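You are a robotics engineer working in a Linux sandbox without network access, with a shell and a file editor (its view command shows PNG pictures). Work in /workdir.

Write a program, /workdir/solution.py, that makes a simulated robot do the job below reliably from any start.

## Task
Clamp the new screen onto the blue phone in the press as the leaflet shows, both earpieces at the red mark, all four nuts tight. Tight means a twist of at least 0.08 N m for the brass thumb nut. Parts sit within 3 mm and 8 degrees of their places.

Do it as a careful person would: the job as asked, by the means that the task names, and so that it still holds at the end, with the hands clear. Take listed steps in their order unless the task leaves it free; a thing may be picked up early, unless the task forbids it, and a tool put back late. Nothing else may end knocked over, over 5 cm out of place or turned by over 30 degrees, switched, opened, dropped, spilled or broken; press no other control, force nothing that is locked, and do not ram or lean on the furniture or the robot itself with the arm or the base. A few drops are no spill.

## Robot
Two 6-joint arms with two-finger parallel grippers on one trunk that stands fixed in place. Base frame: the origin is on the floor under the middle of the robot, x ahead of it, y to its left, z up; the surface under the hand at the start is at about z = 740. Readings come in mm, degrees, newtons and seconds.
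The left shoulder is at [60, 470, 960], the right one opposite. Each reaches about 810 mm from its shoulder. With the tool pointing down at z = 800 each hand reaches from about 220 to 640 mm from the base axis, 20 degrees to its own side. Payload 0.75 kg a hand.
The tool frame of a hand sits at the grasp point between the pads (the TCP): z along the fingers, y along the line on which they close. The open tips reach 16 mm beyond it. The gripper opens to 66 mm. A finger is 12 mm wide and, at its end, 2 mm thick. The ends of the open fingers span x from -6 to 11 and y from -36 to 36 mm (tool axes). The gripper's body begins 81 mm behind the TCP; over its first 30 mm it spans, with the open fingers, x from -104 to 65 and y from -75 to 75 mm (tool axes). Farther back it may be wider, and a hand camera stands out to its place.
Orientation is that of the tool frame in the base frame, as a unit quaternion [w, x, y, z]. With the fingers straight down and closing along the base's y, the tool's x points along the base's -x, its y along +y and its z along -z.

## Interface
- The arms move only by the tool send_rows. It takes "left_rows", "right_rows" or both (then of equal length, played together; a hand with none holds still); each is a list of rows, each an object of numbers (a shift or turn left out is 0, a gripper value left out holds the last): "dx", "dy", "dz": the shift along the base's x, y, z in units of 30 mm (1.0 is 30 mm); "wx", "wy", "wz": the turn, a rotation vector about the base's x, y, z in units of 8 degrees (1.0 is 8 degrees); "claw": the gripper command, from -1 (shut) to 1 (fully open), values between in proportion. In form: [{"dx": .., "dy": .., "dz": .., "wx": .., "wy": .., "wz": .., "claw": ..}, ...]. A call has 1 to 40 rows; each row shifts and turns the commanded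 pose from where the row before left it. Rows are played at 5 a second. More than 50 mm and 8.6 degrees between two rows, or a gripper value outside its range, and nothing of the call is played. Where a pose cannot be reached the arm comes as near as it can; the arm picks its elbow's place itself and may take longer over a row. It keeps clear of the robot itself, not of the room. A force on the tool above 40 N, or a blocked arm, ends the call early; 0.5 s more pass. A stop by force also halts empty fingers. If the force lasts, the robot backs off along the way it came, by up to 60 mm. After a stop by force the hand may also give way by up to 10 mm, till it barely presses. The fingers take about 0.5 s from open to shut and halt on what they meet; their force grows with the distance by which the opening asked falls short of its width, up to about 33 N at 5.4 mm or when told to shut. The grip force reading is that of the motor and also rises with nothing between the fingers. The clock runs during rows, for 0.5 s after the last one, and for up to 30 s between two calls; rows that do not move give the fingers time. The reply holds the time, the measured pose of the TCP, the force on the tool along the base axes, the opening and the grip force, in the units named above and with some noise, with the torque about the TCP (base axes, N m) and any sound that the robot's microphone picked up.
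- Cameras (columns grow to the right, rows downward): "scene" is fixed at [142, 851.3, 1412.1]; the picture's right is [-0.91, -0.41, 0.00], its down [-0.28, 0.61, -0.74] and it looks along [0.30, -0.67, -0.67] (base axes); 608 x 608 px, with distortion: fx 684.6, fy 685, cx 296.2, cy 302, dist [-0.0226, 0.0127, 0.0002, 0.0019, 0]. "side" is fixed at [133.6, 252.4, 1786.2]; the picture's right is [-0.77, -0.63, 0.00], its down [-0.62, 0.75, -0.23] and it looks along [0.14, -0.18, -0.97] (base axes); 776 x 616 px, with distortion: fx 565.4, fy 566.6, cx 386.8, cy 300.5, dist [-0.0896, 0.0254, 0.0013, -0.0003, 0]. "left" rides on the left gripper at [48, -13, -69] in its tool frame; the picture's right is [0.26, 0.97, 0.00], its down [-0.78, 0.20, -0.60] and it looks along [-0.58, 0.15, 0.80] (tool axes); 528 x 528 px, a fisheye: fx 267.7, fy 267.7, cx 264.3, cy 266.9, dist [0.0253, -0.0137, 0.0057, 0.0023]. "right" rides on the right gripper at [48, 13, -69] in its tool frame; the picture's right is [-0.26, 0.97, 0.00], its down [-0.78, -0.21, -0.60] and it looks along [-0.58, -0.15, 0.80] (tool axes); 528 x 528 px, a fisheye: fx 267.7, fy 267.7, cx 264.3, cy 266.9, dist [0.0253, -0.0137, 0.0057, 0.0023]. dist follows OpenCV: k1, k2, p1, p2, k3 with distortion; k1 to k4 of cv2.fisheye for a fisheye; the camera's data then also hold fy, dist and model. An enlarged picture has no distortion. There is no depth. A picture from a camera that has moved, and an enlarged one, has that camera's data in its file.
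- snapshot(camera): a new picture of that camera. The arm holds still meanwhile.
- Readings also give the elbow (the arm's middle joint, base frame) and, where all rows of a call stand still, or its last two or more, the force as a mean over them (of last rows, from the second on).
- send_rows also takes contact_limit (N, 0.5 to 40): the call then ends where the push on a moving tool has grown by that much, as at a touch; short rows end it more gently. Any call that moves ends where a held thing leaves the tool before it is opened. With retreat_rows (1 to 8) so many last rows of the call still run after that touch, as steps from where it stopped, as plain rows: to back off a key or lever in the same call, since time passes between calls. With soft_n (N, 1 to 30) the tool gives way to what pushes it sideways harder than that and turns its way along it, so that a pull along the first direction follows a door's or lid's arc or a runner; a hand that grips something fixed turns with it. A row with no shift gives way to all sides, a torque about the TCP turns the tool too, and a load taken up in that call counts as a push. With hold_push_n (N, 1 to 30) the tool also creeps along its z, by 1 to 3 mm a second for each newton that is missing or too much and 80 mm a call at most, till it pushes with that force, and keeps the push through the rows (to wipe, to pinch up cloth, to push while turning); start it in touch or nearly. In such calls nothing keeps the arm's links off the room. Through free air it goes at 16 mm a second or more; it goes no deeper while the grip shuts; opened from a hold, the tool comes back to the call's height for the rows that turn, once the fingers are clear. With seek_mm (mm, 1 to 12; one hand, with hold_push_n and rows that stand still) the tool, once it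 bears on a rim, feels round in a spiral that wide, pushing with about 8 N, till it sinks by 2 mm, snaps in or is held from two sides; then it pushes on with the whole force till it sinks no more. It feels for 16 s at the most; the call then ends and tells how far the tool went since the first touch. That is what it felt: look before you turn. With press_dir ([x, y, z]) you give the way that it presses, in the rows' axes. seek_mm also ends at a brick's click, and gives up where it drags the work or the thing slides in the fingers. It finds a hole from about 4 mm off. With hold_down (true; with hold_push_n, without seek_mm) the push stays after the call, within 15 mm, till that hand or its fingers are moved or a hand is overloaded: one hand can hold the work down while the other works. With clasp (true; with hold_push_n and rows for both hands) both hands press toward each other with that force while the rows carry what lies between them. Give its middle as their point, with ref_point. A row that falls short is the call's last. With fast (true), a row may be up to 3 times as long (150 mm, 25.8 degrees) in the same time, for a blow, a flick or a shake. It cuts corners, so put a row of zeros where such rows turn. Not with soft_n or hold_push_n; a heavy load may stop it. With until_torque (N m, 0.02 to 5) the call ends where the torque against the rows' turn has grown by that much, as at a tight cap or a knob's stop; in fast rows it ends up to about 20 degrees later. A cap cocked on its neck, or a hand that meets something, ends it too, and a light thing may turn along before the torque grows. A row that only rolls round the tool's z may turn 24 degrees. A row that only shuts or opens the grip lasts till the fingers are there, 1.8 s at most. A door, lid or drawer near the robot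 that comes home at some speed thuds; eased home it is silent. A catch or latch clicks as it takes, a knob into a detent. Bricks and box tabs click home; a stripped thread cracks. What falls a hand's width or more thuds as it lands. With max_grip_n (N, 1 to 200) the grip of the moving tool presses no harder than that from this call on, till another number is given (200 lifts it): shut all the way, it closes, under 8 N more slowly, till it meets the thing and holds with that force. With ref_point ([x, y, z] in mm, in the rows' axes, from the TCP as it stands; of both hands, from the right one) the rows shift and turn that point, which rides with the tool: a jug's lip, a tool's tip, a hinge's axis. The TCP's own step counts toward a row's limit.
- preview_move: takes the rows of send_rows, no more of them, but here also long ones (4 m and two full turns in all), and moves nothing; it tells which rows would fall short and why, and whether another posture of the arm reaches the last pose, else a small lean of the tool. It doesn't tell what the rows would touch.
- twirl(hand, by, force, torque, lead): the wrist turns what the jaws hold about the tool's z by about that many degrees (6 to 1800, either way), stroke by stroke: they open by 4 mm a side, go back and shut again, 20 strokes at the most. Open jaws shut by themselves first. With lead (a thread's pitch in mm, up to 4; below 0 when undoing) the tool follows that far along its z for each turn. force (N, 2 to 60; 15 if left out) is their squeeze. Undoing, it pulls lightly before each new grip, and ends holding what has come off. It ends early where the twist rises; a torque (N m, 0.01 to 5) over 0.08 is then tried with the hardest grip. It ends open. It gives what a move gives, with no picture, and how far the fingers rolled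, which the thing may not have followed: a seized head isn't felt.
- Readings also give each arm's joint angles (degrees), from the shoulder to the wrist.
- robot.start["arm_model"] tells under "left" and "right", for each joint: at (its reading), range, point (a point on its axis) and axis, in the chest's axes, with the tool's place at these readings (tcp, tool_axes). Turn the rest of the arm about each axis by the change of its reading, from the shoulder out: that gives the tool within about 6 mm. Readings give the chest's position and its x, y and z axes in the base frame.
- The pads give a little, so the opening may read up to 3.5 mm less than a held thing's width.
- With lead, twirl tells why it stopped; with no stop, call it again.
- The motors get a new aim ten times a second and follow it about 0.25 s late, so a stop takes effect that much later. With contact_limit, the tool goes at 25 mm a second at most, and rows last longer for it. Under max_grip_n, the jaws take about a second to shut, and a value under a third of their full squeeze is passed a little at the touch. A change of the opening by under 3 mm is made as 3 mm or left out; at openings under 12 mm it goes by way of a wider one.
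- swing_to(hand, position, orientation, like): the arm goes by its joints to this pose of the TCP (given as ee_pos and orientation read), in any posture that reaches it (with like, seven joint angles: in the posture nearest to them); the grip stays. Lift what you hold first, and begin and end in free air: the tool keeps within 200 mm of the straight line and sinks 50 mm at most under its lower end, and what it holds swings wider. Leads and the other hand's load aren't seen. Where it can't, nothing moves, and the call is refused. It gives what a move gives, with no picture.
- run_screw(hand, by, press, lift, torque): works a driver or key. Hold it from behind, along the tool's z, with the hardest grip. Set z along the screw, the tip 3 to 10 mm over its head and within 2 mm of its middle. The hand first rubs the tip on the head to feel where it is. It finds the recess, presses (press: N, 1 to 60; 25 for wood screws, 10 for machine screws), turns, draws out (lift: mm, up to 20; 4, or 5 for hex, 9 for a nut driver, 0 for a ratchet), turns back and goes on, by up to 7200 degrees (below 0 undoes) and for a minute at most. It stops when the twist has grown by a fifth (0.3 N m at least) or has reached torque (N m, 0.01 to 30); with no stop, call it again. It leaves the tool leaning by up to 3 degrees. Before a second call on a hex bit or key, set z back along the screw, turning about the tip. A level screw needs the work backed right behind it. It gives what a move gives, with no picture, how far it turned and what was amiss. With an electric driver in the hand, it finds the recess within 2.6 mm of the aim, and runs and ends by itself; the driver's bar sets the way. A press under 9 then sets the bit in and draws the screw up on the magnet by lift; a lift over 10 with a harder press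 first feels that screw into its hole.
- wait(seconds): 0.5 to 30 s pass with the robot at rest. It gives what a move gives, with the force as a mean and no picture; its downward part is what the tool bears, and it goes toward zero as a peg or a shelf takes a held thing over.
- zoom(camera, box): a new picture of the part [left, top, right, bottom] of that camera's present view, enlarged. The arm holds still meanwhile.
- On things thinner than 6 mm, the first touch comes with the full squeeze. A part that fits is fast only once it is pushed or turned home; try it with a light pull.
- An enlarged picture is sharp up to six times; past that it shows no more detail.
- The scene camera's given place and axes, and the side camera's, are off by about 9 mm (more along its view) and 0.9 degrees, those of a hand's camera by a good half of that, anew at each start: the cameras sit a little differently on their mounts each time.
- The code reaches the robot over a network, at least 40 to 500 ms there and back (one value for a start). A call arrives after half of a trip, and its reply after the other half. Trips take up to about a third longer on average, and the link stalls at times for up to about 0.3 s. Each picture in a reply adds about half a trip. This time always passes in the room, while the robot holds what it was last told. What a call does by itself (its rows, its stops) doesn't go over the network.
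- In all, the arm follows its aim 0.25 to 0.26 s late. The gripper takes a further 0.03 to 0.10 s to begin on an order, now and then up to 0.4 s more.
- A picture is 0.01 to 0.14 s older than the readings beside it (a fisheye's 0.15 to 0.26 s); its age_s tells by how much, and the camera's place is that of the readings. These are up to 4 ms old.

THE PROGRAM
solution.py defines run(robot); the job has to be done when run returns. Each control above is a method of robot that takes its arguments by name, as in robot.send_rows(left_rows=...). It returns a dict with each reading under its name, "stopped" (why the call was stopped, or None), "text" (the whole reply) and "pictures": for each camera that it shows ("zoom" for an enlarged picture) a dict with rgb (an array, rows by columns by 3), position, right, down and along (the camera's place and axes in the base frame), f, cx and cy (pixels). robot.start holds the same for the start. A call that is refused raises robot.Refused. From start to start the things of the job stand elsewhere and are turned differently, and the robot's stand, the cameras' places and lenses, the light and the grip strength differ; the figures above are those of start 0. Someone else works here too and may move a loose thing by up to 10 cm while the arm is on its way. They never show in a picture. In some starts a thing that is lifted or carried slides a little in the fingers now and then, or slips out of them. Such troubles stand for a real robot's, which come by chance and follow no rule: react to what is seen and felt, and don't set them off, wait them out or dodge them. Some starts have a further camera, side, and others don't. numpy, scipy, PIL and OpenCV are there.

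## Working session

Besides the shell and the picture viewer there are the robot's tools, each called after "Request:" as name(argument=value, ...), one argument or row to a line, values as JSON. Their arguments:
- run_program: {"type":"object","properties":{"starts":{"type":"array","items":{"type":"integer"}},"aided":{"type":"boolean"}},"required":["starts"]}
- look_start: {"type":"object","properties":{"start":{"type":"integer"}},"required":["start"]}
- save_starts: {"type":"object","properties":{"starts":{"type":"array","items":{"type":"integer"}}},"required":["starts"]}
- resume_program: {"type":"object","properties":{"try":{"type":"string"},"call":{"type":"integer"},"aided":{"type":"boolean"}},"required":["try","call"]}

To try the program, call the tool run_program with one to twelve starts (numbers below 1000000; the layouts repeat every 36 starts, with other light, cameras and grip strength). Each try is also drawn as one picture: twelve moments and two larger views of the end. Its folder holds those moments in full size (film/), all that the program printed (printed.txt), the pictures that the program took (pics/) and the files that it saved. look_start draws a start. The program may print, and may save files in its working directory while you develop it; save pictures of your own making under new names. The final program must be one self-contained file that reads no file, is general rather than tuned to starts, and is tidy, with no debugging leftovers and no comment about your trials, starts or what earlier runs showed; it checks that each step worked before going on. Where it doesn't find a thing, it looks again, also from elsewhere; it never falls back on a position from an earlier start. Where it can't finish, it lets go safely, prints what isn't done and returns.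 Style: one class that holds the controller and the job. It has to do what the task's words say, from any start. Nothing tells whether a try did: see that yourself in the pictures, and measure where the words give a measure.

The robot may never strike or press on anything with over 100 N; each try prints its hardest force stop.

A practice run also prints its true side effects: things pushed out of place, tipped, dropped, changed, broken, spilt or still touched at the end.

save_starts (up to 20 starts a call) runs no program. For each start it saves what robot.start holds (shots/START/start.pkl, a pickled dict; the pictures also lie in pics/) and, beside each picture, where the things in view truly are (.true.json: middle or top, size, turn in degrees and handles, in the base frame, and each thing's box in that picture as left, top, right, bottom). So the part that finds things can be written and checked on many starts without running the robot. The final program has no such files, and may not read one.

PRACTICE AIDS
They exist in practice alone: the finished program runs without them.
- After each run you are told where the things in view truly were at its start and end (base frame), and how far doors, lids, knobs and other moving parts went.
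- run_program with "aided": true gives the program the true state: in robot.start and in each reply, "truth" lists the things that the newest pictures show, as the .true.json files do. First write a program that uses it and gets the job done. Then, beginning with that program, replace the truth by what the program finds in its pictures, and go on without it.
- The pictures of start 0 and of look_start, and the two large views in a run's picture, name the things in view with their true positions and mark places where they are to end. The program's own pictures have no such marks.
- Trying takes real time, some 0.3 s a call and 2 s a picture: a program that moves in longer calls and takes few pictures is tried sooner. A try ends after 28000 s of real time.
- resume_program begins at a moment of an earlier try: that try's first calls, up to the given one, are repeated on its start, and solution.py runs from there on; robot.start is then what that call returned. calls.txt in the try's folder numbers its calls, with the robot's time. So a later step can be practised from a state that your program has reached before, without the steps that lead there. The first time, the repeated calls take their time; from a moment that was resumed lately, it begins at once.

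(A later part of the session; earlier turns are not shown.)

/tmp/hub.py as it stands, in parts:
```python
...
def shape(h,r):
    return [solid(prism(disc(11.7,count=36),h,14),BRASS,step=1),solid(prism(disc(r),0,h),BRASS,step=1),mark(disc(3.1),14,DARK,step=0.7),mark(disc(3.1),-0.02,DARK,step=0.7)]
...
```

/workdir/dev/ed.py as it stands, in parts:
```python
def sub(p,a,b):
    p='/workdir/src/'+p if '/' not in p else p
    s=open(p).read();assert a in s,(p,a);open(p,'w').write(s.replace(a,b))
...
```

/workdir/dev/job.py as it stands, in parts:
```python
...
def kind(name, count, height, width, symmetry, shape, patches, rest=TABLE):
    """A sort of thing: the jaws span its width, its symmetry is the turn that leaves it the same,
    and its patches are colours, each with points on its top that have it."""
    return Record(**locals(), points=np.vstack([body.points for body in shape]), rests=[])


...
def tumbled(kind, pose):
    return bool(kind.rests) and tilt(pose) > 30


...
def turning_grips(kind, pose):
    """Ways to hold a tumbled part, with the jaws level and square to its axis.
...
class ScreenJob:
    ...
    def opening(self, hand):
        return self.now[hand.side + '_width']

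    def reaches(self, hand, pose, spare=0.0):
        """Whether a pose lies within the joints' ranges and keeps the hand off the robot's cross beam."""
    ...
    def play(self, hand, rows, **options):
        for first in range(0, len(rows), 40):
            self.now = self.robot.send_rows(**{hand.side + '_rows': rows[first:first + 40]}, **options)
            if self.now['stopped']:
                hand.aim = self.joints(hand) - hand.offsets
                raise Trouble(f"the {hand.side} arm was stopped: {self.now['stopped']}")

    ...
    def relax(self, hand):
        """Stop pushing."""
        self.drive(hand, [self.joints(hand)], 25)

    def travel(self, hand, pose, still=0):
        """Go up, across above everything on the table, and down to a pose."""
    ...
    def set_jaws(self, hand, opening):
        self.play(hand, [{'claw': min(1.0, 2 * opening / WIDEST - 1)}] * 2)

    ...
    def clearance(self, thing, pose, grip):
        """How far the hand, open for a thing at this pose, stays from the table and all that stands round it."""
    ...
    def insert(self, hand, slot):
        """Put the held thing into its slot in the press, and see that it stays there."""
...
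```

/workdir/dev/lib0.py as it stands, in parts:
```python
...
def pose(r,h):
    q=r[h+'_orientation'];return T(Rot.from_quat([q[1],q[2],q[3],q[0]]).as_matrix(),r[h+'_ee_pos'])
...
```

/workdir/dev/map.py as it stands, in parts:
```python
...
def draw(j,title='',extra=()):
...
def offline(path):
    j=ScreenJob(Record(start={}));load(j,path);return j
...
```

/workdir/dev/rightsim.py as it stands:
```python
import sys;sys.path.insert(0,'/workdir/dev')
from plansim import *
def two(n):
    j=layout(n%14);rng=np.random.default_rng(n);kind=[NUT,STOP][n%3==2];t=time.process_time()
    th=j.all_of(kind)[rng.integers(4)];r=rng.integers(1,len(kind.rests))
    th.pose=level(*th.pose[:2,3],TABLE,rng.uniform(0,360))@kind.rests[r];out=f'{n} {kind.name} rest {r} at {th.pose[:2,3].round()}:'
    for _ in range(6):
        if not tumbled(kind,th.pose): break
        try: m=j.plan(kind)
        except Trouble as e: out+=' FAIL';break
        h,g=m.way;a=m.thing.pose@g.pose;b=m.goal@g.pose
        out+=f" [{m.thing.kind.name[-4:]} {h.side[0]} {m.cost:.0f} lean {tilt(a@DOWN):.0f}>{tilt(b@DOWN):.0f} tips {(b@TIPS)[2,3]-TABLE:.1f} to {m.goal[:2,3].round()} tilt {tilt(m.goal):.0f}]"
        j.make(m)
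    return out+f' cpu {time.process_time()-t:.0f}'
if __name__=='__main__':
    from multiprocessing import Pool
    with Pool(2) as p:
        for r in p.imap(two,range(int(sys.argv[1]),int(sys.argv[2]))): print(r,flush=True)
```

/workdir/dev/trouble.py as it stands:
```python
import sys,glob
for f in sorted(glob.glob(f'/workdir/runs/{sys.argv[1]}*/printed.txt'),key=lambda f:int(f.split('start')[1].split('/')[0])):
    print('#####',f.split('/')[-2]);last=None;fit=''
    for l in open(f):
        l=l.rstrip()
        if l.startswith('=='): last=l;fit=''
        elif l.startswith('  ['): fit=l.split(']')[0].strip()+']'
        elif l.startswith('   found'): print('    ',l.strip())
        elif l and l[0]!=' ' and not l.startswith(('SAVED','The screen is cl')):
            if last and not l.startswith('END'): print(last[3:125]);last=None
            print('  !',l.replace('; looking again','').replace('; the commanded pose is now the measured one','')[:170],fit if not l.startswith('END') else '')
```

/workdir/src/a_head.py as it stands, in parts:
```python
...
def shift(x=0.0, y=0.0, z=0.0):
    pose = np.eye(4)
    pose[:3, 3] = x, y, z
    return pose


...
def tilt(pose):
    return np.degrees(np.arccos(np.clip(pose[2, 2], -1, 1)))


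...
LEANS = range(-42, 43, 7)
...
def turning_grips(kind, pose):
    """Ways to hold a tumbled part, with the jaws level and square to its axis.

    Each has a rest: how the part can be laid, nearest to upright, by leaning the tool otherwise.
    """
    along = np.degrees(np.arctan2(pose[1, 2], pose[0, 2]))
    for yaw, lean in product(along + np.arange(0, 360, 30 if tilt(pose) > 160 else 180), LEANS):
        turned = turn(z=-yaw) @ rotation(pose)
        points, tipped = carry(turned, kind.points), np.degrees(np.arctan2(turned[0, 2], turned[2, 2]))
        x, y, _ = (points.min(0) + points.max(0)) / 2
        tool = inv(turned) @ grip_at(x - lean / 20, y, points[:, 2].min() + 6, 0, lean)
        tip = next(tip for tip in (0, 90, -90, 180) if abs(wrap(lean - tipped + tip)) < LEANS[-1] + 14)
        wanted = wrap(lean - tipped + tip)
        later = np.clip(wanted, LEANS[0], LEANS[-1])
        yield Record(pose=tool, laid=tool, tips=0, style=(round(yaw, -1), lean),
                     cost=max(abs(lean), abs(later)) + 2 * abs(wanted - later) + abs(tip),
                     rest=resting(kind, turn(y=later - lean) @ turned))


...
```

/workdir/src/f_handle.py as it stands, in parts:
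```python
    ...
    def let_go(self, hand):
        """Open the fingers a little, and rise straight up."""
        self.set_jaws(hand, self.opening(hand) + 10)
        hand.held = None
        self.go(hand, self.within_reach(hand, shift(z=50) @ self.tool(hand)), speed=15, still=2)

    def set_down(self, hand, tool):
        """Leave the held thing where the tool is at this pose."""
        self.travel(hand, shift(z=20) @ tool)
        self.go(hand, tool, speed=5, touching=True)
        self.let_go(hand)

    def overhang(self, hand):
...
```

View /tmp/a.png

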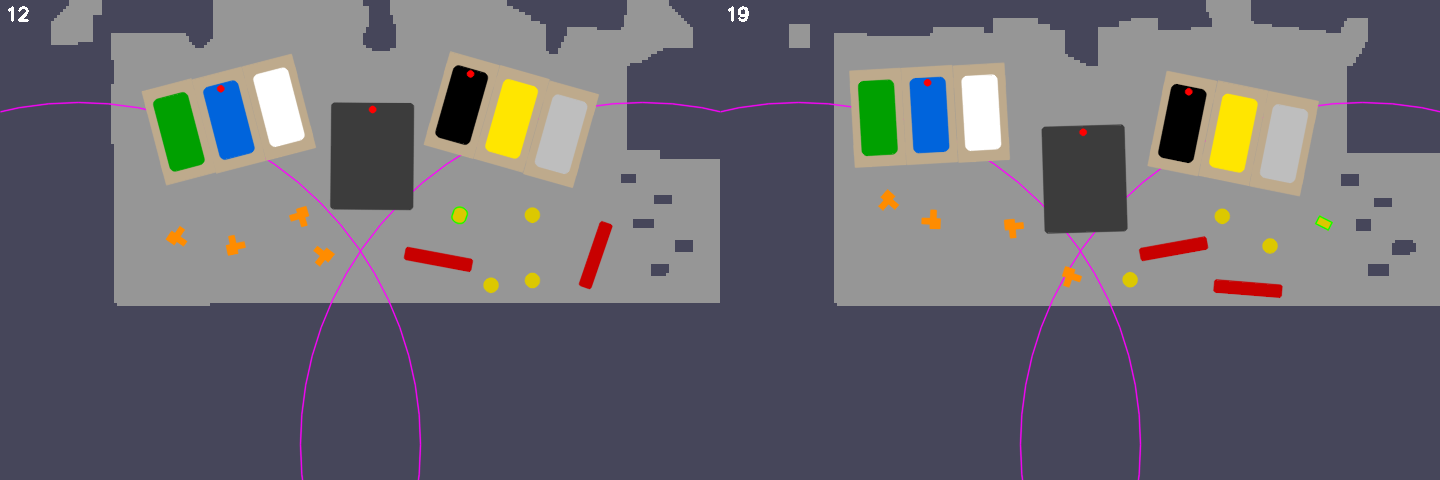

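Request:
run_program(
  starts=[44,53,1,6,13,16],
)

```text
start 44: the program ran to its end; ended at 2037 s after 845 calls; force stops 0; side effects: press stop1 is still touched; picture: runs/053_start44/film.png
truly, at the start (base frame, mm): screen press middle [465.0, -4.0, 772.0], turned -97.0 degrees; orange corner stop middle [432.0, -125.0, 752.0], turned -80.0 degrees; orange corner stop middle [294.0, 174.0, 752.0], turned -48.0 degrees; orange corner stop middle [305.0, 249.0, 752.0], turned -34.0 degrees; orange corner stop middle [318.0, 34.0, 752.0], turned 21.0 degrees; green rubber pad middle [428.0, 321.0, 754.0], turned -79.0 degrees; open blue phone middle [444.0, 237.0, 757.0], turned -79.0 degrees; white screen bezel middle [460.0, 152.0, 754.0], turned -79.0 degrees; new phone screen middle [556.0, -166.0, 754.0], turned -93.0 degrees; yellow rubber pad middle [552.0, -252.0, 756.0], turned -93.0 degrees; pressure plate middle [547.0, -337.0, 758.0], turned -93.0 degrees; red clamp bar middle [313.0, -167.0, 745.0], turned -131.0 degrees; red clamp bar middle [336.0, -322.0, 745.0], turned -83.0 degrees; brass thumb nut middle [312.0, -88.0, 747.0], turned -98.0 degrees; brass thumb nut middle [416.0, -244.0, 747.0], turned 167.0 degrees; brass thumb nut middle [400.0, -187.0, 747.0], turned -144.0 degrees
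truly, at the end (base frame, mm): screen press middle [465.0, -4.0, 772.0], turned -97.0 degrees; orange corner stop middle [461.0, -178.0, 754.0], turned -24.0 degrees; orange corner stop middle [94.0, 73.0, 153.0], turned -152.0 degrees; orange corner stop middle [305.0, 249.0, 752.0], turned -34.0 degrees; orange corner stop middle [507.0, -26.0, 766.0], turned 2.0 degrees; green rubber pad middle [428.0, 321.0, 754.0], turned -79.0 degrees; open blue phone middle [444.0, 237.0, 757.0], turned -79.0 degrees; white screen bezel middle [460.0, 152.0, 754.0], turned -79.0 degrees; new phone screen middle [556.0, -166.0, 754.0], turned -93.0 degrees; yellow rubber pad middle [552.0, -252.0, 756.0], turned -93.0 degrees; pressure plate middle [547.0, -337.0, 758.0], turned -93.0 degrees; red clamp bar middle [312.0, -166.0, 745.0], turned -131.0 degrees; red clamp bar middle [412.0, -139.0, 745.0], turned 6.0 degrees; brass thumb nut middle [312.0, -88.0, 747.0], turned -98.0 degrees; brass thumb nut middle [416.0, -244.0, 747.0], turned 167.0 degrees; brass thumb nut middle [343.0, -212.0, 747.0], turned -62.0 degrees

start 53: the program ran to its end; ended at 730 s after 378 calls; force stops 0; side effects: none; picture: runs/053_start53/film.png
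truly, at the start (base frame, mm): screen press middle [540.0, 141.0, 772.0], turned -93.0 degrees; orange corner stop middle [375.0, 470.0, 752.0], turned 54.0 degrees; orange corner stop middle [453.0, 280.0, 752.0], turned -23.0 degrees; orange corner stop middle [365.0, 375.0, 752.0], turned -57.0 degrees; orange corner stop middle [398.0, 244.0, 752.0], turned 16.0 degrees; green rubber pad middle [635.0, 480.0, 754.0], turned -97.0 degrees; open blue phone middle [625.0, 395.0, 757.0], turned -97.0 degrees; white screen bezel middle [615.0, 310.0, 754.0], turned -97.0 degrees; new phone screen middle [566.0, -29.0, 754.0], turned -101.0 degrees; yellow rubber pad middle [550.0, -114.0, 756.0], turned -101.0 degrees; pressure plate middle [533.0, -198.0, 758.0], turned -101.0 degrees; red clamp bar middle [376.0, 108.0, 745.0], turned 86.0 degrees; red clamp bar middle [329.0, -111.0, 745.0], turned -81.0 degrees; brass thumb nut middle [377.0, -6.0, 747.0], turned -161.0 degrees; brass thumb nut middle [404.0, -65.0, 747.0], turned -117.0 degrees; brass thumb nut middle [405.0, -184.0, 747.0], turned -70.0 degrees
truly, at the end (base frame, mm): screen press middle [540.0, 141.0, 772.0], turned -93.0 degrees; orange corner stop middle [375.0, 470.0, 752.0], turned 54.0 degrees; orange corner stop middle [559.0, 134.0, 768.0], turned -39.0 degrees; orange corner stop middle [527.0, 156.0, 766.0], turned -157.0 degrees; orange corner stop middle [397.0, 241.0, 752.0], turned 10.0 degrees; green rubber pad middle [635.0, 480.0, 754.0], turned -97.0 degrees; open blue phone middle [625.0, 395.0, 757.0], turned -97.0 degrees; white screen bezel middle [615.0, 310.0, 754.0], turned -97.0 degrees; new phone screen middle [566.0, -29.0, 754.0], turned -101.0 degrees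; yellow rubber pad middle [550.0, -114.0, 756.0], turned -101.0 degrees; pressure plate middle [533.0, -198.0, 758.0], turned -101.0 degrees; red clamp bar middle [376.0, 108.0, 745.0], turned 86.0 degrees; red clamp bar middle [375.0, -93.0, 745.0], turned 20.0 degrees; brass thumb nut middle [376.0, -7.0, 747.0], turned -161.0 degrees; brass thumb nut middle [474.0, -69.0, 749.0], turned -61.0 degrees; brass thumb nut middle [350.0, -225.0, 752.0], turned 79.0 degrees

start 1: the program ran to its end; ended at 1808 s after 916 calls; force stops 0; side effects: press stop2 on the floor; picture: runs/053_start1/film.png
truly, at the start (base frame, mm): screen press middle [465.0, 55.0, 772.0], turned 88.0 degrees; orange corner stop middle [285.0, 391.0, 752.0], turned -97.0 degrees; orange corner stop middle [362.0, 326.0, 752.0], turned -169.0 degrees; orange corner stop middle [401.0, 206.0, 752.0], turned 124.0 degrees; orange corner stop middle [289.0, 197.0, 752.0], turned 169.0 degrees; green rubber pad middle [532.0, 368.0, 754.0], turned -81.0 degrees; open blue phone middle [546.0, 283.0, 757.0], turned -81.0 degrees; white screen bezel middle [559.0, 198.0, 754.0], turned -81.0 degrees; new phone screen middle [527.0, -89.0, 754.0], turned -80.0 degrees; yellow rubber pad middle [542.0, -173.0, 756.0], turned -80.0 degrees; pressure plate middle [557.0, -258.0, 758.0], turned -80.0 degrees; red clamp bar middle [280.0, -296.0, 745.0], turned 95.0 degrees; red clamp bar middle [352.0, -310.0, 745.0], turned -96.0 degrees; brass thumb nut middle [363.0, -86.0, 747.0], turned 153.0 degrees; brass thumb nut middle [322.0, -157.0, 747.0], turned 174.0 degrees; brass thumb nut middle [293.0, -54.0, 747.0], turned 147.0 degrees
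truly, at the end (base frame, mm): screen press middle [465.0, 54.0, 772.0], turned 88.0 degrees; orange corner stop middle [285.0, 391.0, 752.0], turned -97.0 degrees; orange corner stop middle [570.0, 76.0, 755.0], turned -108.0 degrees; orange corner stop middle [594.0, -166.0, 15.0], turned -100.0 degrees; orange corner stop middle [289.0, 197.0, 752.0], turned 169.0 degrees; green rubber pad middle [532.0, 368.0, 754.0], turned -81.0 degrees; open blue phone middle [546.0, 283.0, 757.0], turned -81.0 degrees; white screen bezel middle [559.0, 198.0, 754.0], turned -81.0 degrees; new phone screen middle [528.0, -89.0, 754.0], turned -80.0 degrees; yellow rubber pad middle [543.0, -173.0, 756.0], turned -80.0 degrees; pressure plate middle [559.0, -258.0, 758.0], turned -80.0 degrees; red clamp bar middle [280.0, -296.0, 745.0], turned 95.0 degrees; red clamp bar middle [427.0, -315.0, 745.0], turned -90.0 degrees; brass thumb nut middle [362.0, 196.0, 747.0], turned -150.0 degrees; brass thumb nut middle [364.0, -202.0, 747.0], turned -25.0 degrees; brass thumb nut middle [293.0, -54.0, 747.0], turned 147.0 degrees

start 6: the program ran to its end; ended at 884 s after 514 calls; force stops 0; side effects: none; picture: runs/053_start6/film.png
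truly, at the start (base frame, mm): screen press middle [533.0, 53.0, 772.0], turned -90.0 degrees; orange corner stop middle [382.0, 322.0, 752.0], turned 145.0 degrees; orange corner stop middle [481.0, 288.0, 752.0], turned -91.0 degrees; orange corner stop middle [400.0, 52.0, 752.0], turned -73.0 degrees; orange corner stop middle [389.0, 233.0, 752.0], turned 137.0 degrees; green rubber pad middle [618.0, 365.0, 754.0], turned -85.0 degrees; open blue phone middle [626.0, 279.0, 757.0], turned -85.0 degrees; white screen bezel middle [633.0, 193.0, 754.0], turned -85.0 degrees; new phone screen middle [603.0, -97.0, 754.0], turned -99.0 degrees; yellow rubber pad middle [589.0, -182.0, 756.0], turned -99.0 degrees; pressure plate middle [575.0, -267.0, 758.0], turned -99.0 degrees; red clamp bar middle [371.0, 154.0, 745.0], turned -155.0 degrees; red clamp bar middle [395.0, -361.0, 745.0], turned -178.0 degrees; brass thumb nut middle [331.0, 39.0, 747.0], turned 78.0 degrees; brass thumb nut middle [398.0, -30.0, 747.0], turned 99.0 degrees; brass thumb nut middle [411.0, -238.0, 747.0], turned -113.0 degrees
truly, at the end (base frame, mm): screen press middle [533.0, 53.0, 772.0], turned -90.0 degrees; orange corner stop middle [586.0, 1.0, 766.0], turned 99.0 degrees; orange corner stop middle [477.0, 151.0, 752.0], turned -118.0 degrees; orange corner stop middle [400.0, 52.0, 752.0], turned -73.0 degrees; orange corner stop middle [348.0, 178.0, 752.0], turned -100.0 degrees; green rubber pad middle [618.0, 365.0, 754.0], turned -85.0 degrees; open blue phone middle [626.0, 279.0, 757.0], turned -85.0 degrees; white screen bezel middle [633.0, 193.0, 754.0], turned -85.0 degrees; new phone screen middle [604.0, -97.0, 754.0], turned -99.0 degrees; yellow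 rubber pad middle [589.0, -182.0, 756.0], turned -99.0 degrees; pressure plate middle [575.0, -267.0, 758.0], turned -99.0 degrees; red clamp bar middle [372.0, 153.0, 745.0], turned -154.0 degrees; red clamp bar middle [396.0, -367.0, 745.0], turned -15.0 degrees; brass thumb nut middle [331.0, 39.0, 747.0], turned 78.0 degrees; brass thumb nut middle [526.0, 57.0, 761.0], turned -113.0 degrees; brass thumb nut middle [362.0, -206.0, 747.0], turned 42.0 degrees

start 13: the program ran to its end; ended at 1871 s after 1018 calls; force stops 0; side effects: press nut0 on the floor; picture: runs/053_start13/film.png
truly, at the start (base frame, mm): screen press middle [538.0, -17.0, 772.0], turned -91.0 degrees; orange corner stop middle [405.0, 305.0, 752.0], turned 56.0 degrees; orange corner stop middle [392.0, 212.0, 752.0], turned 102.0 degrees; orange corner stop middle [374.0, 65.0, 752.0], turned -127.0 degrees; orange corner stop middle [436.0, 104.0, 752.0], turned -73.0 degrees; green rubber pad middle [578.0, 304.0, 754.0], turned -76.0 degrees; open blue phone middle [599.0, 221.0, 757.0], turned -76.0 degrees; white screen bezel middle [621.0, 138.0, 754.0], turned -76.0 degrees; new phone screen middle [623.0, -166.0, 754.0], turned -106.0 degrees; yellow rubber pad middle [600.0, -249.0, 756.0], turned -106.0 degrees; pressure plate middle [576.0, -332.0, 758.0], turned -106.0 degrees; red clamp bar middle [366.0, -128.0, 745.0], turned -101.0 degrees; red clamp bar middle [373.0, -390.0, 745.0], turned -19.0 degrees; brass thumb nut middle [441.0, -164.0, 747.0], turned -155.0 degrees; brass thumb nut middle [323.0, -215.0, 747.0], turned -81.0 degrees; brass thumb nut middle [330.0, -284.0, 747.0], turned 104.0 degrees
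truly, at the end (base frame, mm): screen press middle [538.0, -17.0, 772.0], turned -91.0 degrees; orange corner stop middle [405.0, 305.0, 752.0], turned 56.0 degrees; orange corner stop middle [415.0, 220.0, 752.0], turned -81.0 degrees; orange corner stop middle [527.0, -52.0, 766.0], turned 92.0 degrees; orange corner stop middle [342.0, 203.0, 752.0], turned -30.0 degrees; green rubber pad middle [578.0, 304.0, 754.0], turned -76.0 degrees; open blue phone middle [599.0, 221.0, 757.0], turned -76.0 degrees; white screen bezel middle [621.0, 138.0, 754.0], turned -76.0 degrees; new phone screen middle [623.0, -166.0, 754.0], turned -106.0 degrees; yellow rubber pad middle [600.0, -249.0, 756.0], turned -106.0 degrees; pressure plate middle [576.0, -332.0, 758.0], turned -106.0 degrees; red clamp bar middle [408.0, -122.0, 745.0], turned -154.0 degrees; red clamp bar middle [373.0, -390.0, 745.0], turned -19.0 degrees; brass thumb nut middle [304.0, -1063.0, 7.0], turned 71.0 degrees; brass thumb nut middle [382.0, -278.0, 747.0], turned -83.0 degrees; brass thumb nut middle [526.0, 14.0, 761.0], turned -135.0 degrees

start 16: the program ran to its end; ended at 1508 s after 811 calls; force stops 0; side effects: none; picture: runs/053_start16/film.png
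truly, at the start (base frame, mm): screen press middle [501.0, 110.0, 772.0], turned -87.0 degrees; orange corner stop middle [391.0, 401.0, 752.0], turned -101.0 degrees; orange corner stop middle [398.0, 259.0, 752.0], turned 97.0 degrees; orange corner stop middle [357.0, 345.0, 752.0], turned 13.0 degrees; orange corner stop middle [292.0, 228.0, 752.0], turned -19.0 degrees; green rubber pad middle [524.0, 434.0, 754.0], turned -88.0 degrees; open blue phone middle [527.0, 348.0, 757.0], turned -88.0 degrees; white screen bezel middle [531.0, 262.0, 754.0], turned -88.0 degrees; new phone screen middle [500.0, -64.0, 754.0], turned -88.0 degrees; yellow rubber pad middle [503.0, -150.0, 756.0], turned -88.0 degrees; pressure plate middle [505.0, -236.0, 758.0], turned -88.0 degrees; red clamp bar middle [349.0, 122.0, 745.0], turned -91.0 degrees; red clamp bar middle [334.0, -210.0, 745.0], turned 88.0 degrees; brass thumb nut middle [285.0, -19.0, 747.0], turned 97.0 degrees; brass thumb nut middle [356.0, -19.0, 747.0], turned -64.0 degrees; brass thumb nut middle [288.0, -79.0, 747.0], turned -92.0 degrees
truly, at the end (base frame, mm): screen press middle [501.0, 110.0, 772.0], turned -87.0 degrees; orange corner stop middle [304.0, 247.0, 752.0], turned 27.0 degrees; orange corner stop middle [382.0, 227.0, 752.0], turned 41.0 degrees; orange corner stop middle [494.0, 102.0, 766.0], turned 157.0 degrees; orange corner stop middle [273.0, 145.0, 752.0], turned 91.0 degrees; green rubber pad middle [524.0, 434.0, 754.0], turned -88.0 degrees; open blue phone middle [527.0, 348.0, 757.0], turned -88.0 degrees; white screen bezel middle [531.0, 262.0, 754.0], turned -88.0 degrees; new phone screen middle [500.0, -64.0, 754.0], turned -88.0 degrees; yellow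 rubber pad middle [503.0, -150.0, 756.0], turned -88.0 degrees; pressure plate middle [505.0, -236.0, 758.0], turned -88.0 degrees; red clamp bar middle [451.0, 103.0, 759.0], turned -93.0 degrees; red clamp bar middle [334.0, -210.0, 745.0], turned 88.0 degrees; brass thumb nut middle [284.0, -19.0, 747.0], turned 97.0 degrees; brass thumb nut middle [348.0, 216.0, 747.0], turned 90.0 degrees; brass thumb nut middle [344.0, -43.0, 747.0], turned 6.0 degrees
```

```bash
cd /workdir && python3 dev/trouble.py 053 | sed 's/np.float64//' | grep -v "! dropped" | cut -c1-130
```

```text
##### 053_start1
t192 DROP thumb nut at [ 440. -214.  843.]
     found thumb nut [ 455.3 -141.3  739.7   30.7    7.3 -176.2] 0.82
t248 DROP corner stop at [417. 201. 812.]
     found corner stop [ 452.9  211.9  748.3 -127.5   -7.6 -117.9] 0.84
     found corner stop [329.6 198.6 747.9 126.4  -2.  126.4] 0.81
     found corner stop [359.6 191.1 740.    0.    0.   60.1] 0.93
t395 DROP thumb nut at [353. -98. 800.]
     found thumb nut [ 306.5 -101.8  754.    -2.5  180.     0. ] 0.99
     found thumb nut [ 340.3 -186.9  751.7   23.6   87.7  -23.6] 0.97
     found thumb nut [ 357.2 -205.1  740.     0.     0.    -2.6] 0.99
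t475 thumb nut R tilt90 ((-30.0), 42) cost 108 from [ 340. -187.  752.  -24.] to [ 360. -211.  120.]
  ! the clamp bar is not where it was [22]
     found clamp bar [ 420.4 -319.   740.     0.     0.    89.2] 0.99
t586 DROP corner stop at [419. 118. 855.]
  ! a corner stop is not to be found [47]
  ! LOST a corner stop is not to be found [71]
t1286 DROP thumb nut at [363. -73. 797.]
     found thumb nut [ 396.7 -111.1  754.     0.5  180.    -0. ] 0.99
     found thumb nut [ 357.6 -230.1  751.7   70.2   68.7  -70.2] 0.98
     found thumb nut [ 372.6 -239.   740.     0.     0.    -2.9] 0.99
t1443 DROP thumb nut at [436.  63. 855.]
     found thumb nut [449.7  70.  767.5 -25.7  85.4  23.1] 0.71
     found thumb nut [352.4 206.9 751.7  90.   53.1 -90. ] 0.98
     found thumb nut [358.8 193.9 740.    0.    0.    0.5] 0.99
t1712 DROP corner stop at [447.  59. 855.]
     found corner stop [574.7  60.5 746.5 -14.2 -84.2 -15.1] 0.82
  ! NO RIGHTING [114]
  ! END t 1807.7 calls 916 cpu 310 
##### 053_start6
t206 DROP thumb nut at [ 377. -131.  855.]
     found thumb nut [518.5 -62.4 739.9  -0.4   1.1  -2.6] 0.98
t360 DROP corner stop at [376. 201. 845.]
     found corner stop [339.9 169.7 740.    0.    0.   -9.9] 0.89
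t410 DROP thumb nut at [ 469. -154.  855.]
     found thumb nut [ 487.6 -163.9  740.     0.     0.    -0.3] 0.98
t455 DROP clamp bar at [ 391. -372.  839.]
     found clamp bar [ 391.3 -370.3  740.     0.     0.   165.1] 0.99
t506 DROP corner stop at [488. 219. 840.]
     found corner stop [479.4 138.6 740.    0.    0.   61.3] 0.93
  ! the right arm was stopped: stopped in row 7 (right hand): the held thing left the tool [22]
     found thumb nut [ 492.7 -155.   753.2  -48.1   79.3   44.6] 0.96
     found thumb nut [ 338.3 -200.1  751.7   -0.    90.     0. ] 0.98
     found thumb nut [ 356.7 -209.1  740.     0.     0.    -0.6] 0.98
t676 DROP thumb nut at [519.  41. 855.]
     found thumb nut [ 524.7   52.6  753.5    2.7    0.4 -127. ] 0.95
t755 DROP corner stop at [547.  55. 855.]
     found corner stop [ 589.5    2.8  754.7    2.9    1.3 -171.1] 0.88
  ! END t 884.0 calls 514 cpu 96 
##### 053_start13
  ! the thumb nut is not where it was [1]
     found thumb nut [ 382.4 -279.3  740.     0.     0.     0.2] 0.99
t226 DROP corner stop at [456.  44. 855.]
     found corner stop [ 463.7   85.8  761.9  120.5   13.5 -120.5] 0.92
     found corner stop [ 353.6  196.6  761.9  127.1    0.3 -127.1] 0.86
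     found corner stop [346.  190.6 740.    0.    0.   60.2] 0.95
t375 DROP thumb nut at [ 442. -143.  825.]
     found thumb nut [413.2 -26.3 754.    2.9 180.   -0. ] 0.99
t404 thumb nut R tilt180 ((-0.0), -42) cost 354 from [413. -26. 754.  -0.] to [ 338. -225.  120.]
  ! a thumb nut is not to be found [38]
  ! a thumb nut is not to be found [60]
  ! LOST a thumb nut is not to be found [80]
t1404 DROP clamp bar at [ 416. -109.  844.]
     found clamp bar [ 409.7 -123.7  740.     0.     0.    26.7] 0.97
t1455 DROP corner stop at [417. 219. 826.]
     found corner stop [410.9 209.3 740.    0.    0.    9.8] 0.93
t1518 DROP thumb nut at [ 462. -184.  855.]
     found thumb nut [ 467.  -155.3  740.     0.     0.    -1.4] 0.98
t1572 DROP thumb nut at [521.   4. 855.]
     found thumb nut [531.4   9.8 754.1  -0.1  -0.2  -4.1] 0.9
t1744 DROP corner stop at [522.   9. 855.]
     found corner stop [ 535.4  -46.9  754.6    3.7   -0.  -177.9] 0.85
  ! END t 1870.1 calls 1018 cpu 185 
##### 053_start16
t201 DROP thumb nut at [378.  -3. 811.]
     found thumb nut [ 339.1   48.1  754.1   -3.6 -179.5    1.9] 0.99
     found thumb nut [378.3 201.5 751.7  90.6  52.5 -90.6] 0.98
t288 thumb nut L tilt90 ((60.0), -42) cost 108 from [378. 202. 752. -91.] to [285. 164.  60.]
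  ! the thumb nut is not where it was [9]
     found thumb nut [308.4 262.6 751.7  36.9  84.4 -36.9] 0.96
     found thumb nut [351.7 211.9 740.    0.    0.    0.6] 0.99
t462 DROP corner stop at [420. 297. 855.]
     found corner stop [447.6 264.6 748.3 -38.9 -82.1   2.5] 0.77
     found corner stop [ 393.5  205.2  750.6 -105.1   -4.9  -91.8] 0.76
     found corner stop [317.5 240.1 740.    0.    0.  116.7] 0.94
t645 DROP thumb nut at [ 283. -102.  818.]
  ! a thumb nut is not to be found [52]
  ! LOST a thumb nut is not to be found [76]
t1280 DROP clamp bar at [442. 100. 855.]
     found clamp bar [454.7  97.2 751.1  -3.3   3.4  83.9] 0.74
t1326 DROP corner stop at [408. 221. 855.]
     found corner stop [ 387.6  231.9  740.    -0.    -0.  -139.4] 0.93
t1381 DROP thumb nut at [340. -48. 802.]
     found thumb nut [343.1 -46.9 740.    0.    0.    2.3] 0.98
  ! the right arm does not reach [88]
     found thumb nut [282.9 -21.1 740.    0.    0.    2.1] 0.98
t1478 DROP corner stop at [486. 100. 855.]
     found corner stop [486.3  92.2 753.7  -0.2   0.2 -23.6] 0.87
  ! END t 1507.8 calls 811 cpu 195 
##### 053_start44
t229 DROP thumb nut at [447. -71. 855.]
     found thumb nut [ 475.6 -126.4  753.5 -126.     6.8  127.6] 0.97
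     found thumb nut [ 344.9 -210.3  740.     0.     0.    -1.4] 0.98
t364 DROP corner stop at [ 437. -123.  845.]
     found corner stop [ 475.1 -171.4  743.2  -12.8   -7.5  155.7] 0.85
t425 DROP thumb nut at [ 358. -158.  855.]
     found thumb nut [ 337.9 -162.3  744.6   11.6   21.9  -19.1] 0.88
t487 DROP clamp bar at [ 411. -139.  855.]
     found clamp bar [ 416.7 -137.5  739.5   -3.8   -0.1    6.6] 0.95
t545 DROP corner stop at [340. 136. 826.]
  ! a corner stop is not to be found [43]
  ! LOST a corner stop is not to be found [67]
t1380 DROP thumb nut at [388. -52. 855.]
     found thumb nut [ 388.9 -101.9  754.    -0.3  180.     0. ] 0.99
t1416 thumb nut R tilt180 ((90.0), -42) cost 364 from [ 389. -102.  754.    0.] to [ 357. -249. -105.]
  ! the right arm was stopped: stopped in row 7 (right hand): the held thing left the tool [71]
     found thumb nut [ 388.2 -100.3  754.    -1.3  180.     0. ] 0.99
     found thumb nut [ 348.8 -250.6  751.7   47.5   80.6  -47.5] 0.97
t1529 thumb nut R tilt90 ((-60.0), 42) cost 108 from [ 349. -251.  752.  -48.] to [ 405. -194.  -60.]
  ! the right arm was stopped: stopped in row 6 (right hand): the held thing left the tool [76]
     found thumb nut [ 364.4 -268.2  754.    -1.7  180.     0. ] 0.99
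     found thumb nut [ 383.8 -186.4  751.7   49.9   79.6  -49.9] 0.96
t1662 thumb nut R tilt90 ((-60.0), 42) cost 108 from [ 384. -186.  752.  -50.] to [ 405. -194.  -60.]
  ! the right arm was stopped: stopped in row 7 (right hand): the held thing left the tool [81]
     found thumb nut [ 378.1 -183.3  740.     0.     0.     1.8] 0.98
t1776 DROP thumb nut at [459. -29. 855.]
     found thumb nut [500.5 -15.7 767.4  -8.5 179.3  -0.5] 0.93
     found thumb nut [320.3 169.7 751.7  90.4  52.7 -90.4] 0.98
     found thumb nut [316.4 164.2 740.    0.    0.   -2.1] 0.99
t1992 DROP corner stop at [455. -12. 855.]
     found corner stop [ 515.6  -16.5  753.2   -2.2   -0.1 -178.1] 0.89
  ! END t 2035.8 calls 845 cpu 330 
##### 053_start53
t190 DROP thumb nut at [460. -51. 855.]
     found thumb nut [434.1  65.5 754.   -4.4 179.9   0. ] 0.98
     found thumb nut [ 399.3 -196.7  751.7 -110.7   29.2  110.7] 0.98
     found thumb nut [ 376.4 -195.4  740.     0.     0.    -0.9] 0.99
t364 DROP corner stop at [487. 173. 855.]
     found corner stop [569.6 138.4 764.8  21.5 -95.3  60. ] 0.81
  ! NO RIGHTING [12]
t427 DROP thumb nut at [406. -35. 816.]
     found thumb nut [475.6 -66.  741.3   3.8 -32.6  -2.9] 0.97
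  ! NO RIGHTING [16]
t485 DROP clamp bar at [365. -93. 849.]
     found clamp bar [371.  -91.3 740.    0.    0.   19.9] 1.0
t539 DROP corner stop at [368. 332. 831.]
     found corner stop [411.7 287.3 740.    0.    0.   -5.6] 0.92
t595 DROP thumb nut at [ 418. -178.  848.]
     found thumb nut [ 332.4 -243.9  739.8    0.7   -0.1    0.1] 0.94
  ! the right arm does not reach [26]
     found thumb nut [370.9  -4.4 740.    0.    0.   -1.4] 0.99
t700 DROP corner stop at [524. 149. 855.]
     found corner stop [519.  148.4 753.1  -0.1  -0.1  23.3] 0.9
  ! END t 729.8 calls 378 cpu 72 
```

```bash
cd /workdir && grep -h -A1 "NO RIGHTING" runs/053_start1/printed.txt runs/053_start53/printed.txt | grep SAVED; python3 - <<'E'
import sys,re;sys.path.insert(0,'/workdir/dev')
from map import *
ims=[]
for r in ('1','53'):
  for c in re.findall(r'NO RIGHTING\nSAVED (c\d+)',open(f'/workdir/runs/053_start{r}/printed.txt').read()):
    j=offline(f'/workdir/runs/053_start{r}/{c}.pkl');th=[t for t in j.things if tumbled(t.kind,t.pose)][0]
    print(r,c,th.kind.name,th.pose[:3,3].round(),th.pose[:3,2].round(2),[(int(g.style[0]),g.style[1],round(float(j.clearance(th,th.pose,g.pose)),1),''.join(str(int(j.reaches(h,th.pose@g.pose,5))) for h in j.hands)) for g in turning_grips(th.kind,th.pose)])
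    ims.append(draw(j,r+c,[(th.kind,th.pose)]))
f=cv2.imread('/workdir/runs/053_start16/'+'film/'+sorted(os.listdir('/workdir/runs/053_start16/film'))[-1]);print(os.listdir('/workdir/runs/053_start16/film'))
cv2.imwrite('/tmp/a.png',np.vstack([np.hstack(ims[:2]),np.hstack([ims[2],cv2.resize(f,ims[2].shape[1::-1])])]))
E
```

```text
SAVED c916 t 1807.7 call 916
SAVED c191 t 394.3 call 191
SAVED c229 t 461.5 call 229
1 c916 corner stop [575.  61. 746.] [-0.94  0.32  0.09] [(160, -42, 4.1, '00'), (160, -35, 4.0, '00'), (160, -28, 3.9, '00'), (160, -21, 3.3, '00'), (160, -14, 2.7, '00'), (160, -7, 1.9, '00'), (160, 0, 0.6, '00'), (160, 7, -0.3, '00'), (160, 14, -0.8, '10'), (160, 21, -1.9, '10'), (160, 28, -3.6, '10'), (160, 35, -4.2, '10'), (160, 42, -6.0, '10'), (340, -42, -5.3, '10'), (340, -35, -3.6, '10'), (340, -28, -3.3, '10'), (340, -21, -1.8, '10'), (340, -14, -0.3, '00'), (340, -7, 0.2, '00'), (340, 0, 1.0, '00'), (340, 7, 2.2, '00'), (340, 14, 3.1, '00'), (340, 21, 3.6, '00'), (340, 28, 4.0, '00'), (340, 35, 4.0, '00'), (340, 42, 4.1, '00')]
53 c191 corner stop [570. 138. 765.] [-0.62 -0.79 -0.03] [(-130, -42, -0.6, '00'), (-130, -35, -0.4, '00'), (-130, -28, 0.0, '00'), (-130, -21, 2.0, '00'), (-130, -14, 5.8, '00'), (-130, -7, 3.2, '00'), (-130, 0, -1.8, '00'), (-130, 7, -2.1, '00'), (-130, 14, -2.0, '00'), (-130, 21, -1.9, '00'), (-130, 28, -2.1, '00'), (-130, 35, -2.4, '00'), (-130, 42, -2.7, '00'), (50, -42, -1.9, '00'), (50, -35, -2.2, '00'), (50, -28, -2.0, '00'), (50, -21, -2.3, '00'), (50, -14, -2.5, '00'), (50, -7, -2.4, '00'), (50, 0, 1.0, '00'), (50, 7, 5.8, '00'), (50, 14, 4.9, '00'), (50, 21, -0.1, '00'), (50, 28, -0.4, '00'), (50, 35, -0.6, '00'), (50, 42, -0.8, '00')]
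53 c229 thumb nut [476. -66. 741.] [-0.54 -0.05  0.84] [(-170, -42, -2.9, '00'), (-170, -35, -2.6, '00'), (-170, -28, -2.6, '00'), (-170, -21, -2.2, '00'), (-170, -14, -0.7, '00'), (-170, -7, -0.7, '01'), (-170, 0, -0.7, '01'), (-170, 7, -0.7, '01'), (-170, 14, -0.7, '01'), (-170, 21, -0.7, '01'), (-170, 28, -0.7, '01'), (-170, 35, -0.7, '01'), (-170, 42, -0.7, '01'), (10, -42, -0.7, '01'), (10, -35, -0.7, '01'), (10, -28, -0.7, '01'), (10, -21, -0.7, '01'), (10, -14, -0.7, '01'), (10, -7, -0.7, '01'), (10, 0, -0.7, '01'), (10, 7, -0.7, '00'), (10, 14, -0.8, '00'), (10, 21, -3.0, '00'), (10, 28, -2.8, '00'), (10, 35, -3.0, '00'), (10, 42, -3.7, '00')]
['05_338s.png', '01_47s.png', '07_732s.png', '02_106s.png', '04_224s.png', '00_0s.png', '10_1307s.png', '11_1508s.png', '09_1058s.png', '06_530s.png', '08_904s.png', '03_159s.png']
```

View /tmp/a.png

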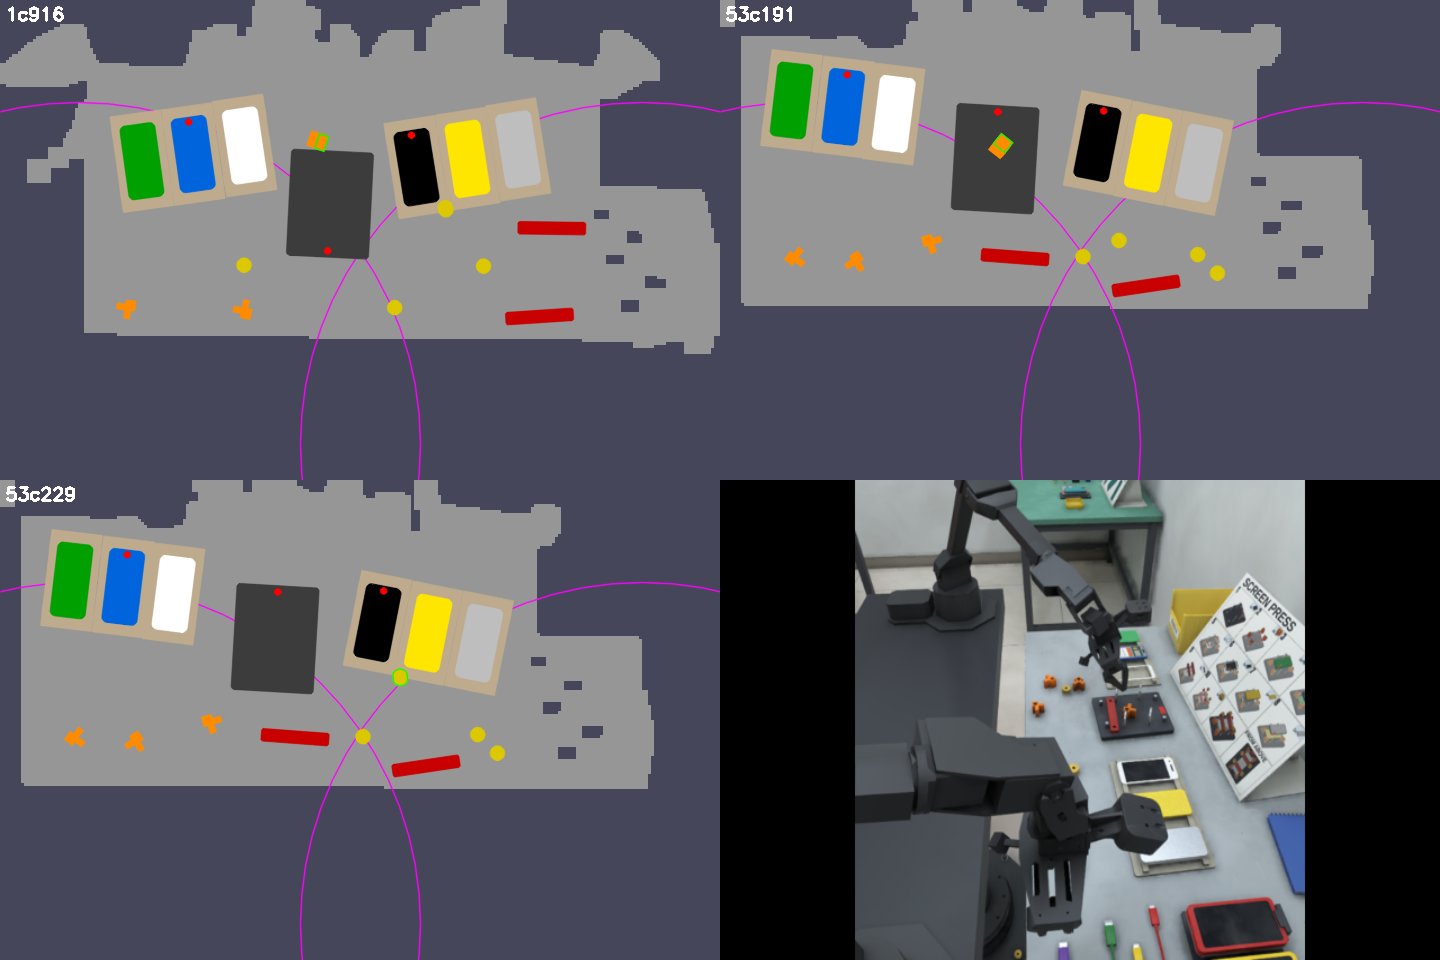

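```bash
cd /workdir && PYTHONPATH=dev python3 - <<'E'
from ed import *
sub('a_head.py','''    for yaw, lean in product(along + np.arange(0, 360, 30 if tilt(pose) > 160 else 180), LEANS):''','''    for yaw, lean, z in product(along + np.arange(0, 360, 30 if tilt(pose) > 160 else 180), LEANS, (6, 10)):''')
sub('a_head.py','points[:, 2].min() + 6, 0, lean)','points[:, 2].min() + z, 0, lean)')
sub('a_head.py','''style=(round(yaw, -1), lean),
                     cost=max(abs(lean), abs(later)) + 2 * abs(wanted - later) + abs(tip),''','''style=(z, round(yaw, -1), lean),
                     cost=max(abs(lean), abs(later)) + 2 * abs(wanted - later) + abs(tip) + 15 * (z - 6),''')
sub('f_handle.py','''        """Leave the held thing where the tool is at this pose."""
        self.travel(hand, shift(z=20) @ tool)
        self.go(hand, tool, speed=5, touching=True)
        self.let_go(hand)
''','''        """Leave the held thing where the tool is at this pose; it comes to rest between the fingers."""
        self.travel(hand, shift(z=20) @ tool)
        self.go(hand, tool, speed=5, touching=True)
        self.relax(hand)
        self.set_jaws(hand, self.opening(hand) + 5)
        self.play(hand, [{}] * 6)
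        self.let_go(hand)
''')
E
dev/mk.sh && python3 dev/rightsim.py 0 4 && python3 dev/plansim.py 0-13 | cut -c1-150
```

```text
0 thumb nut rest 2 at [ 285. -137.]: [ nut r 113 lean 42>42 tips 5.0 to [ 360. -196.] tilt 6] cpu 25
1 thumb nut rest 2 at [ 404. -302.]: [ nut r 113 lean 42>42 tips 5.0 to [ 344. -195.] tilt 6] cpu 25
2 corner stop rest 2 at [295. 372.]: [stop l 109 lean 42>42 tips 10.5 to [357. 160.] tilt 6] cpu 14
3 thumb nut rest 1 at [413. -46.]: [ nut l 42 lean 21>17 tips 4.3 to [330. 210.] tilt 0] cpu 22
0 ok (371,160,7) moves 25 worst 109 back 3 cpu 52: barL109>/28 nutR47> nutR47> PULLl(369,101,14) PULLl(341,69,20) screR78/21 barR66/21 nutR42> nutR43>
1 ok (490,33,-2) moves 24 worst 55 back 10 cpu 52: stopR47> nutL44> PULLl(441,66,8) PULLl(393,36,-4) PULLl(380,24,-5) nutR46> PULLl(428,64,5) PULLl(48
2 ok (460,51,177) moves 24 worst 197 back 30 cpu 80: nutR41> nutR41> PULLl(417,25,-171) PULLl(369,35,170) stopL72/28 screR197>/42 nutR45> nutR42> PULL
3 ok (565,91,-8) moves 32 worst 159 back 5 cpu 92: stopL54> stopL48> barL49> PULLl(506,121,3) PULLl(488,141,-6) PULLl(436,107,3) nutR43> screR159>/21 
4 ok (468,52,-10) moves 24 worst 72 back 9 cpu 52: barR47> nutR41> PULLl(411,63,-30) PULLl(381,6,-17) stopL72/28 nutR48> nutR42> PULLl(399,68,-6) PULL
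5 ok (502,-7,2) moves 24 worst 92 back 10 cpu 66: stopL46> stopL47> PULLl(454,24,10) PULLr(400,18,-4) stopL58/21 bezeL81/21 nutR92>/21 nutR92>/21 PULL
6 ok (532,49,0) moves 26 worst 144 back 12 cpu 62: stopL48> nutR41> nutL41> screR144>/28 PULLl(480,20,-9) PULLl(423,-14,2) PULLl(405,1,8) stopL71/21 b
7 ok (468,-1,-7) moves 24 worst 104 back 3 cpu 47: stopL48> PULLl(435,1,3) nutR41> PULLr(409,4,-10) stopL104> stopL82/28 nutR53> nutR42> PULLr(469,1,-
8 ok (491,108,4) moves 26 worst 107 back 9 cpu 54: barR49> PULLl(430,116,13) PULLl(389,64,8) PULLl(379,66,16) screR75/21 padR71/21 barR107> barR73/28 
9 ok (422,52,2) moves 22 worst 62 back 1 cpu 49: nutR46> nutR44> PULLl(400,20,0) stopL62/21 nutR48> nutR45> PULLl(421,53,-2)
10 ok (437,55,-4) moves 24 worst 121 back 18 cpu 54: stopR48> stopL49> barL121> PULLl(389,27,9) PULLl(375,9,9) nutR47> nutR53> PULLl(423,43,-1)
11 ok (431,17,2) moves 19 worst 76 back 32 cpu 42: PULLr(399,16,-5) nutR54> nutR76>
12 ok (540,-20,-1) moves 27 worst 151 back 22 cpu 86: stopL47> stopL46> barR47> PULLr(489,6,-14) PULLl(438,-24,-5) PULLl(400,-5,0) stopL72/28 bezeL151
13 ok (504,105,2) moves 27 worst 77 back 12 cpu 68: barL58> nutR43> nutR43> PULLl(462,136,-12) PULLl(410,107,-4) PULLl(366,62,1) screR77/21 padR74/21 
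```

```bash
cd /workdir && cat solution.py && ls runs | tail -3 && grep -c "" dev/job.py && grep -n "self.relax(hand)" dev/job.py
```

```text
import sys; sys.path.insert(0,'/workdir/dev')
from aid import *
def run(robot):
    j=Dev(robot)
    #RESUME
    try: j.work()
    except Exception:
        import traceback;traceback.print_exc(file=sys.stdout)
    print('END t',j.now['time_s'],'calls',j.calls,'cpu',round(time.process_time()),'rss',resource.getrusage(0).ru_maxrss>>10)
    print('\n'*3000)
053_start44
053_start53
053_start6
1744
1402:        self.relax(hand)
1530:            self.relax(hand)
1611:        self.relax(hand)
1667:        self.relax(hand)
```

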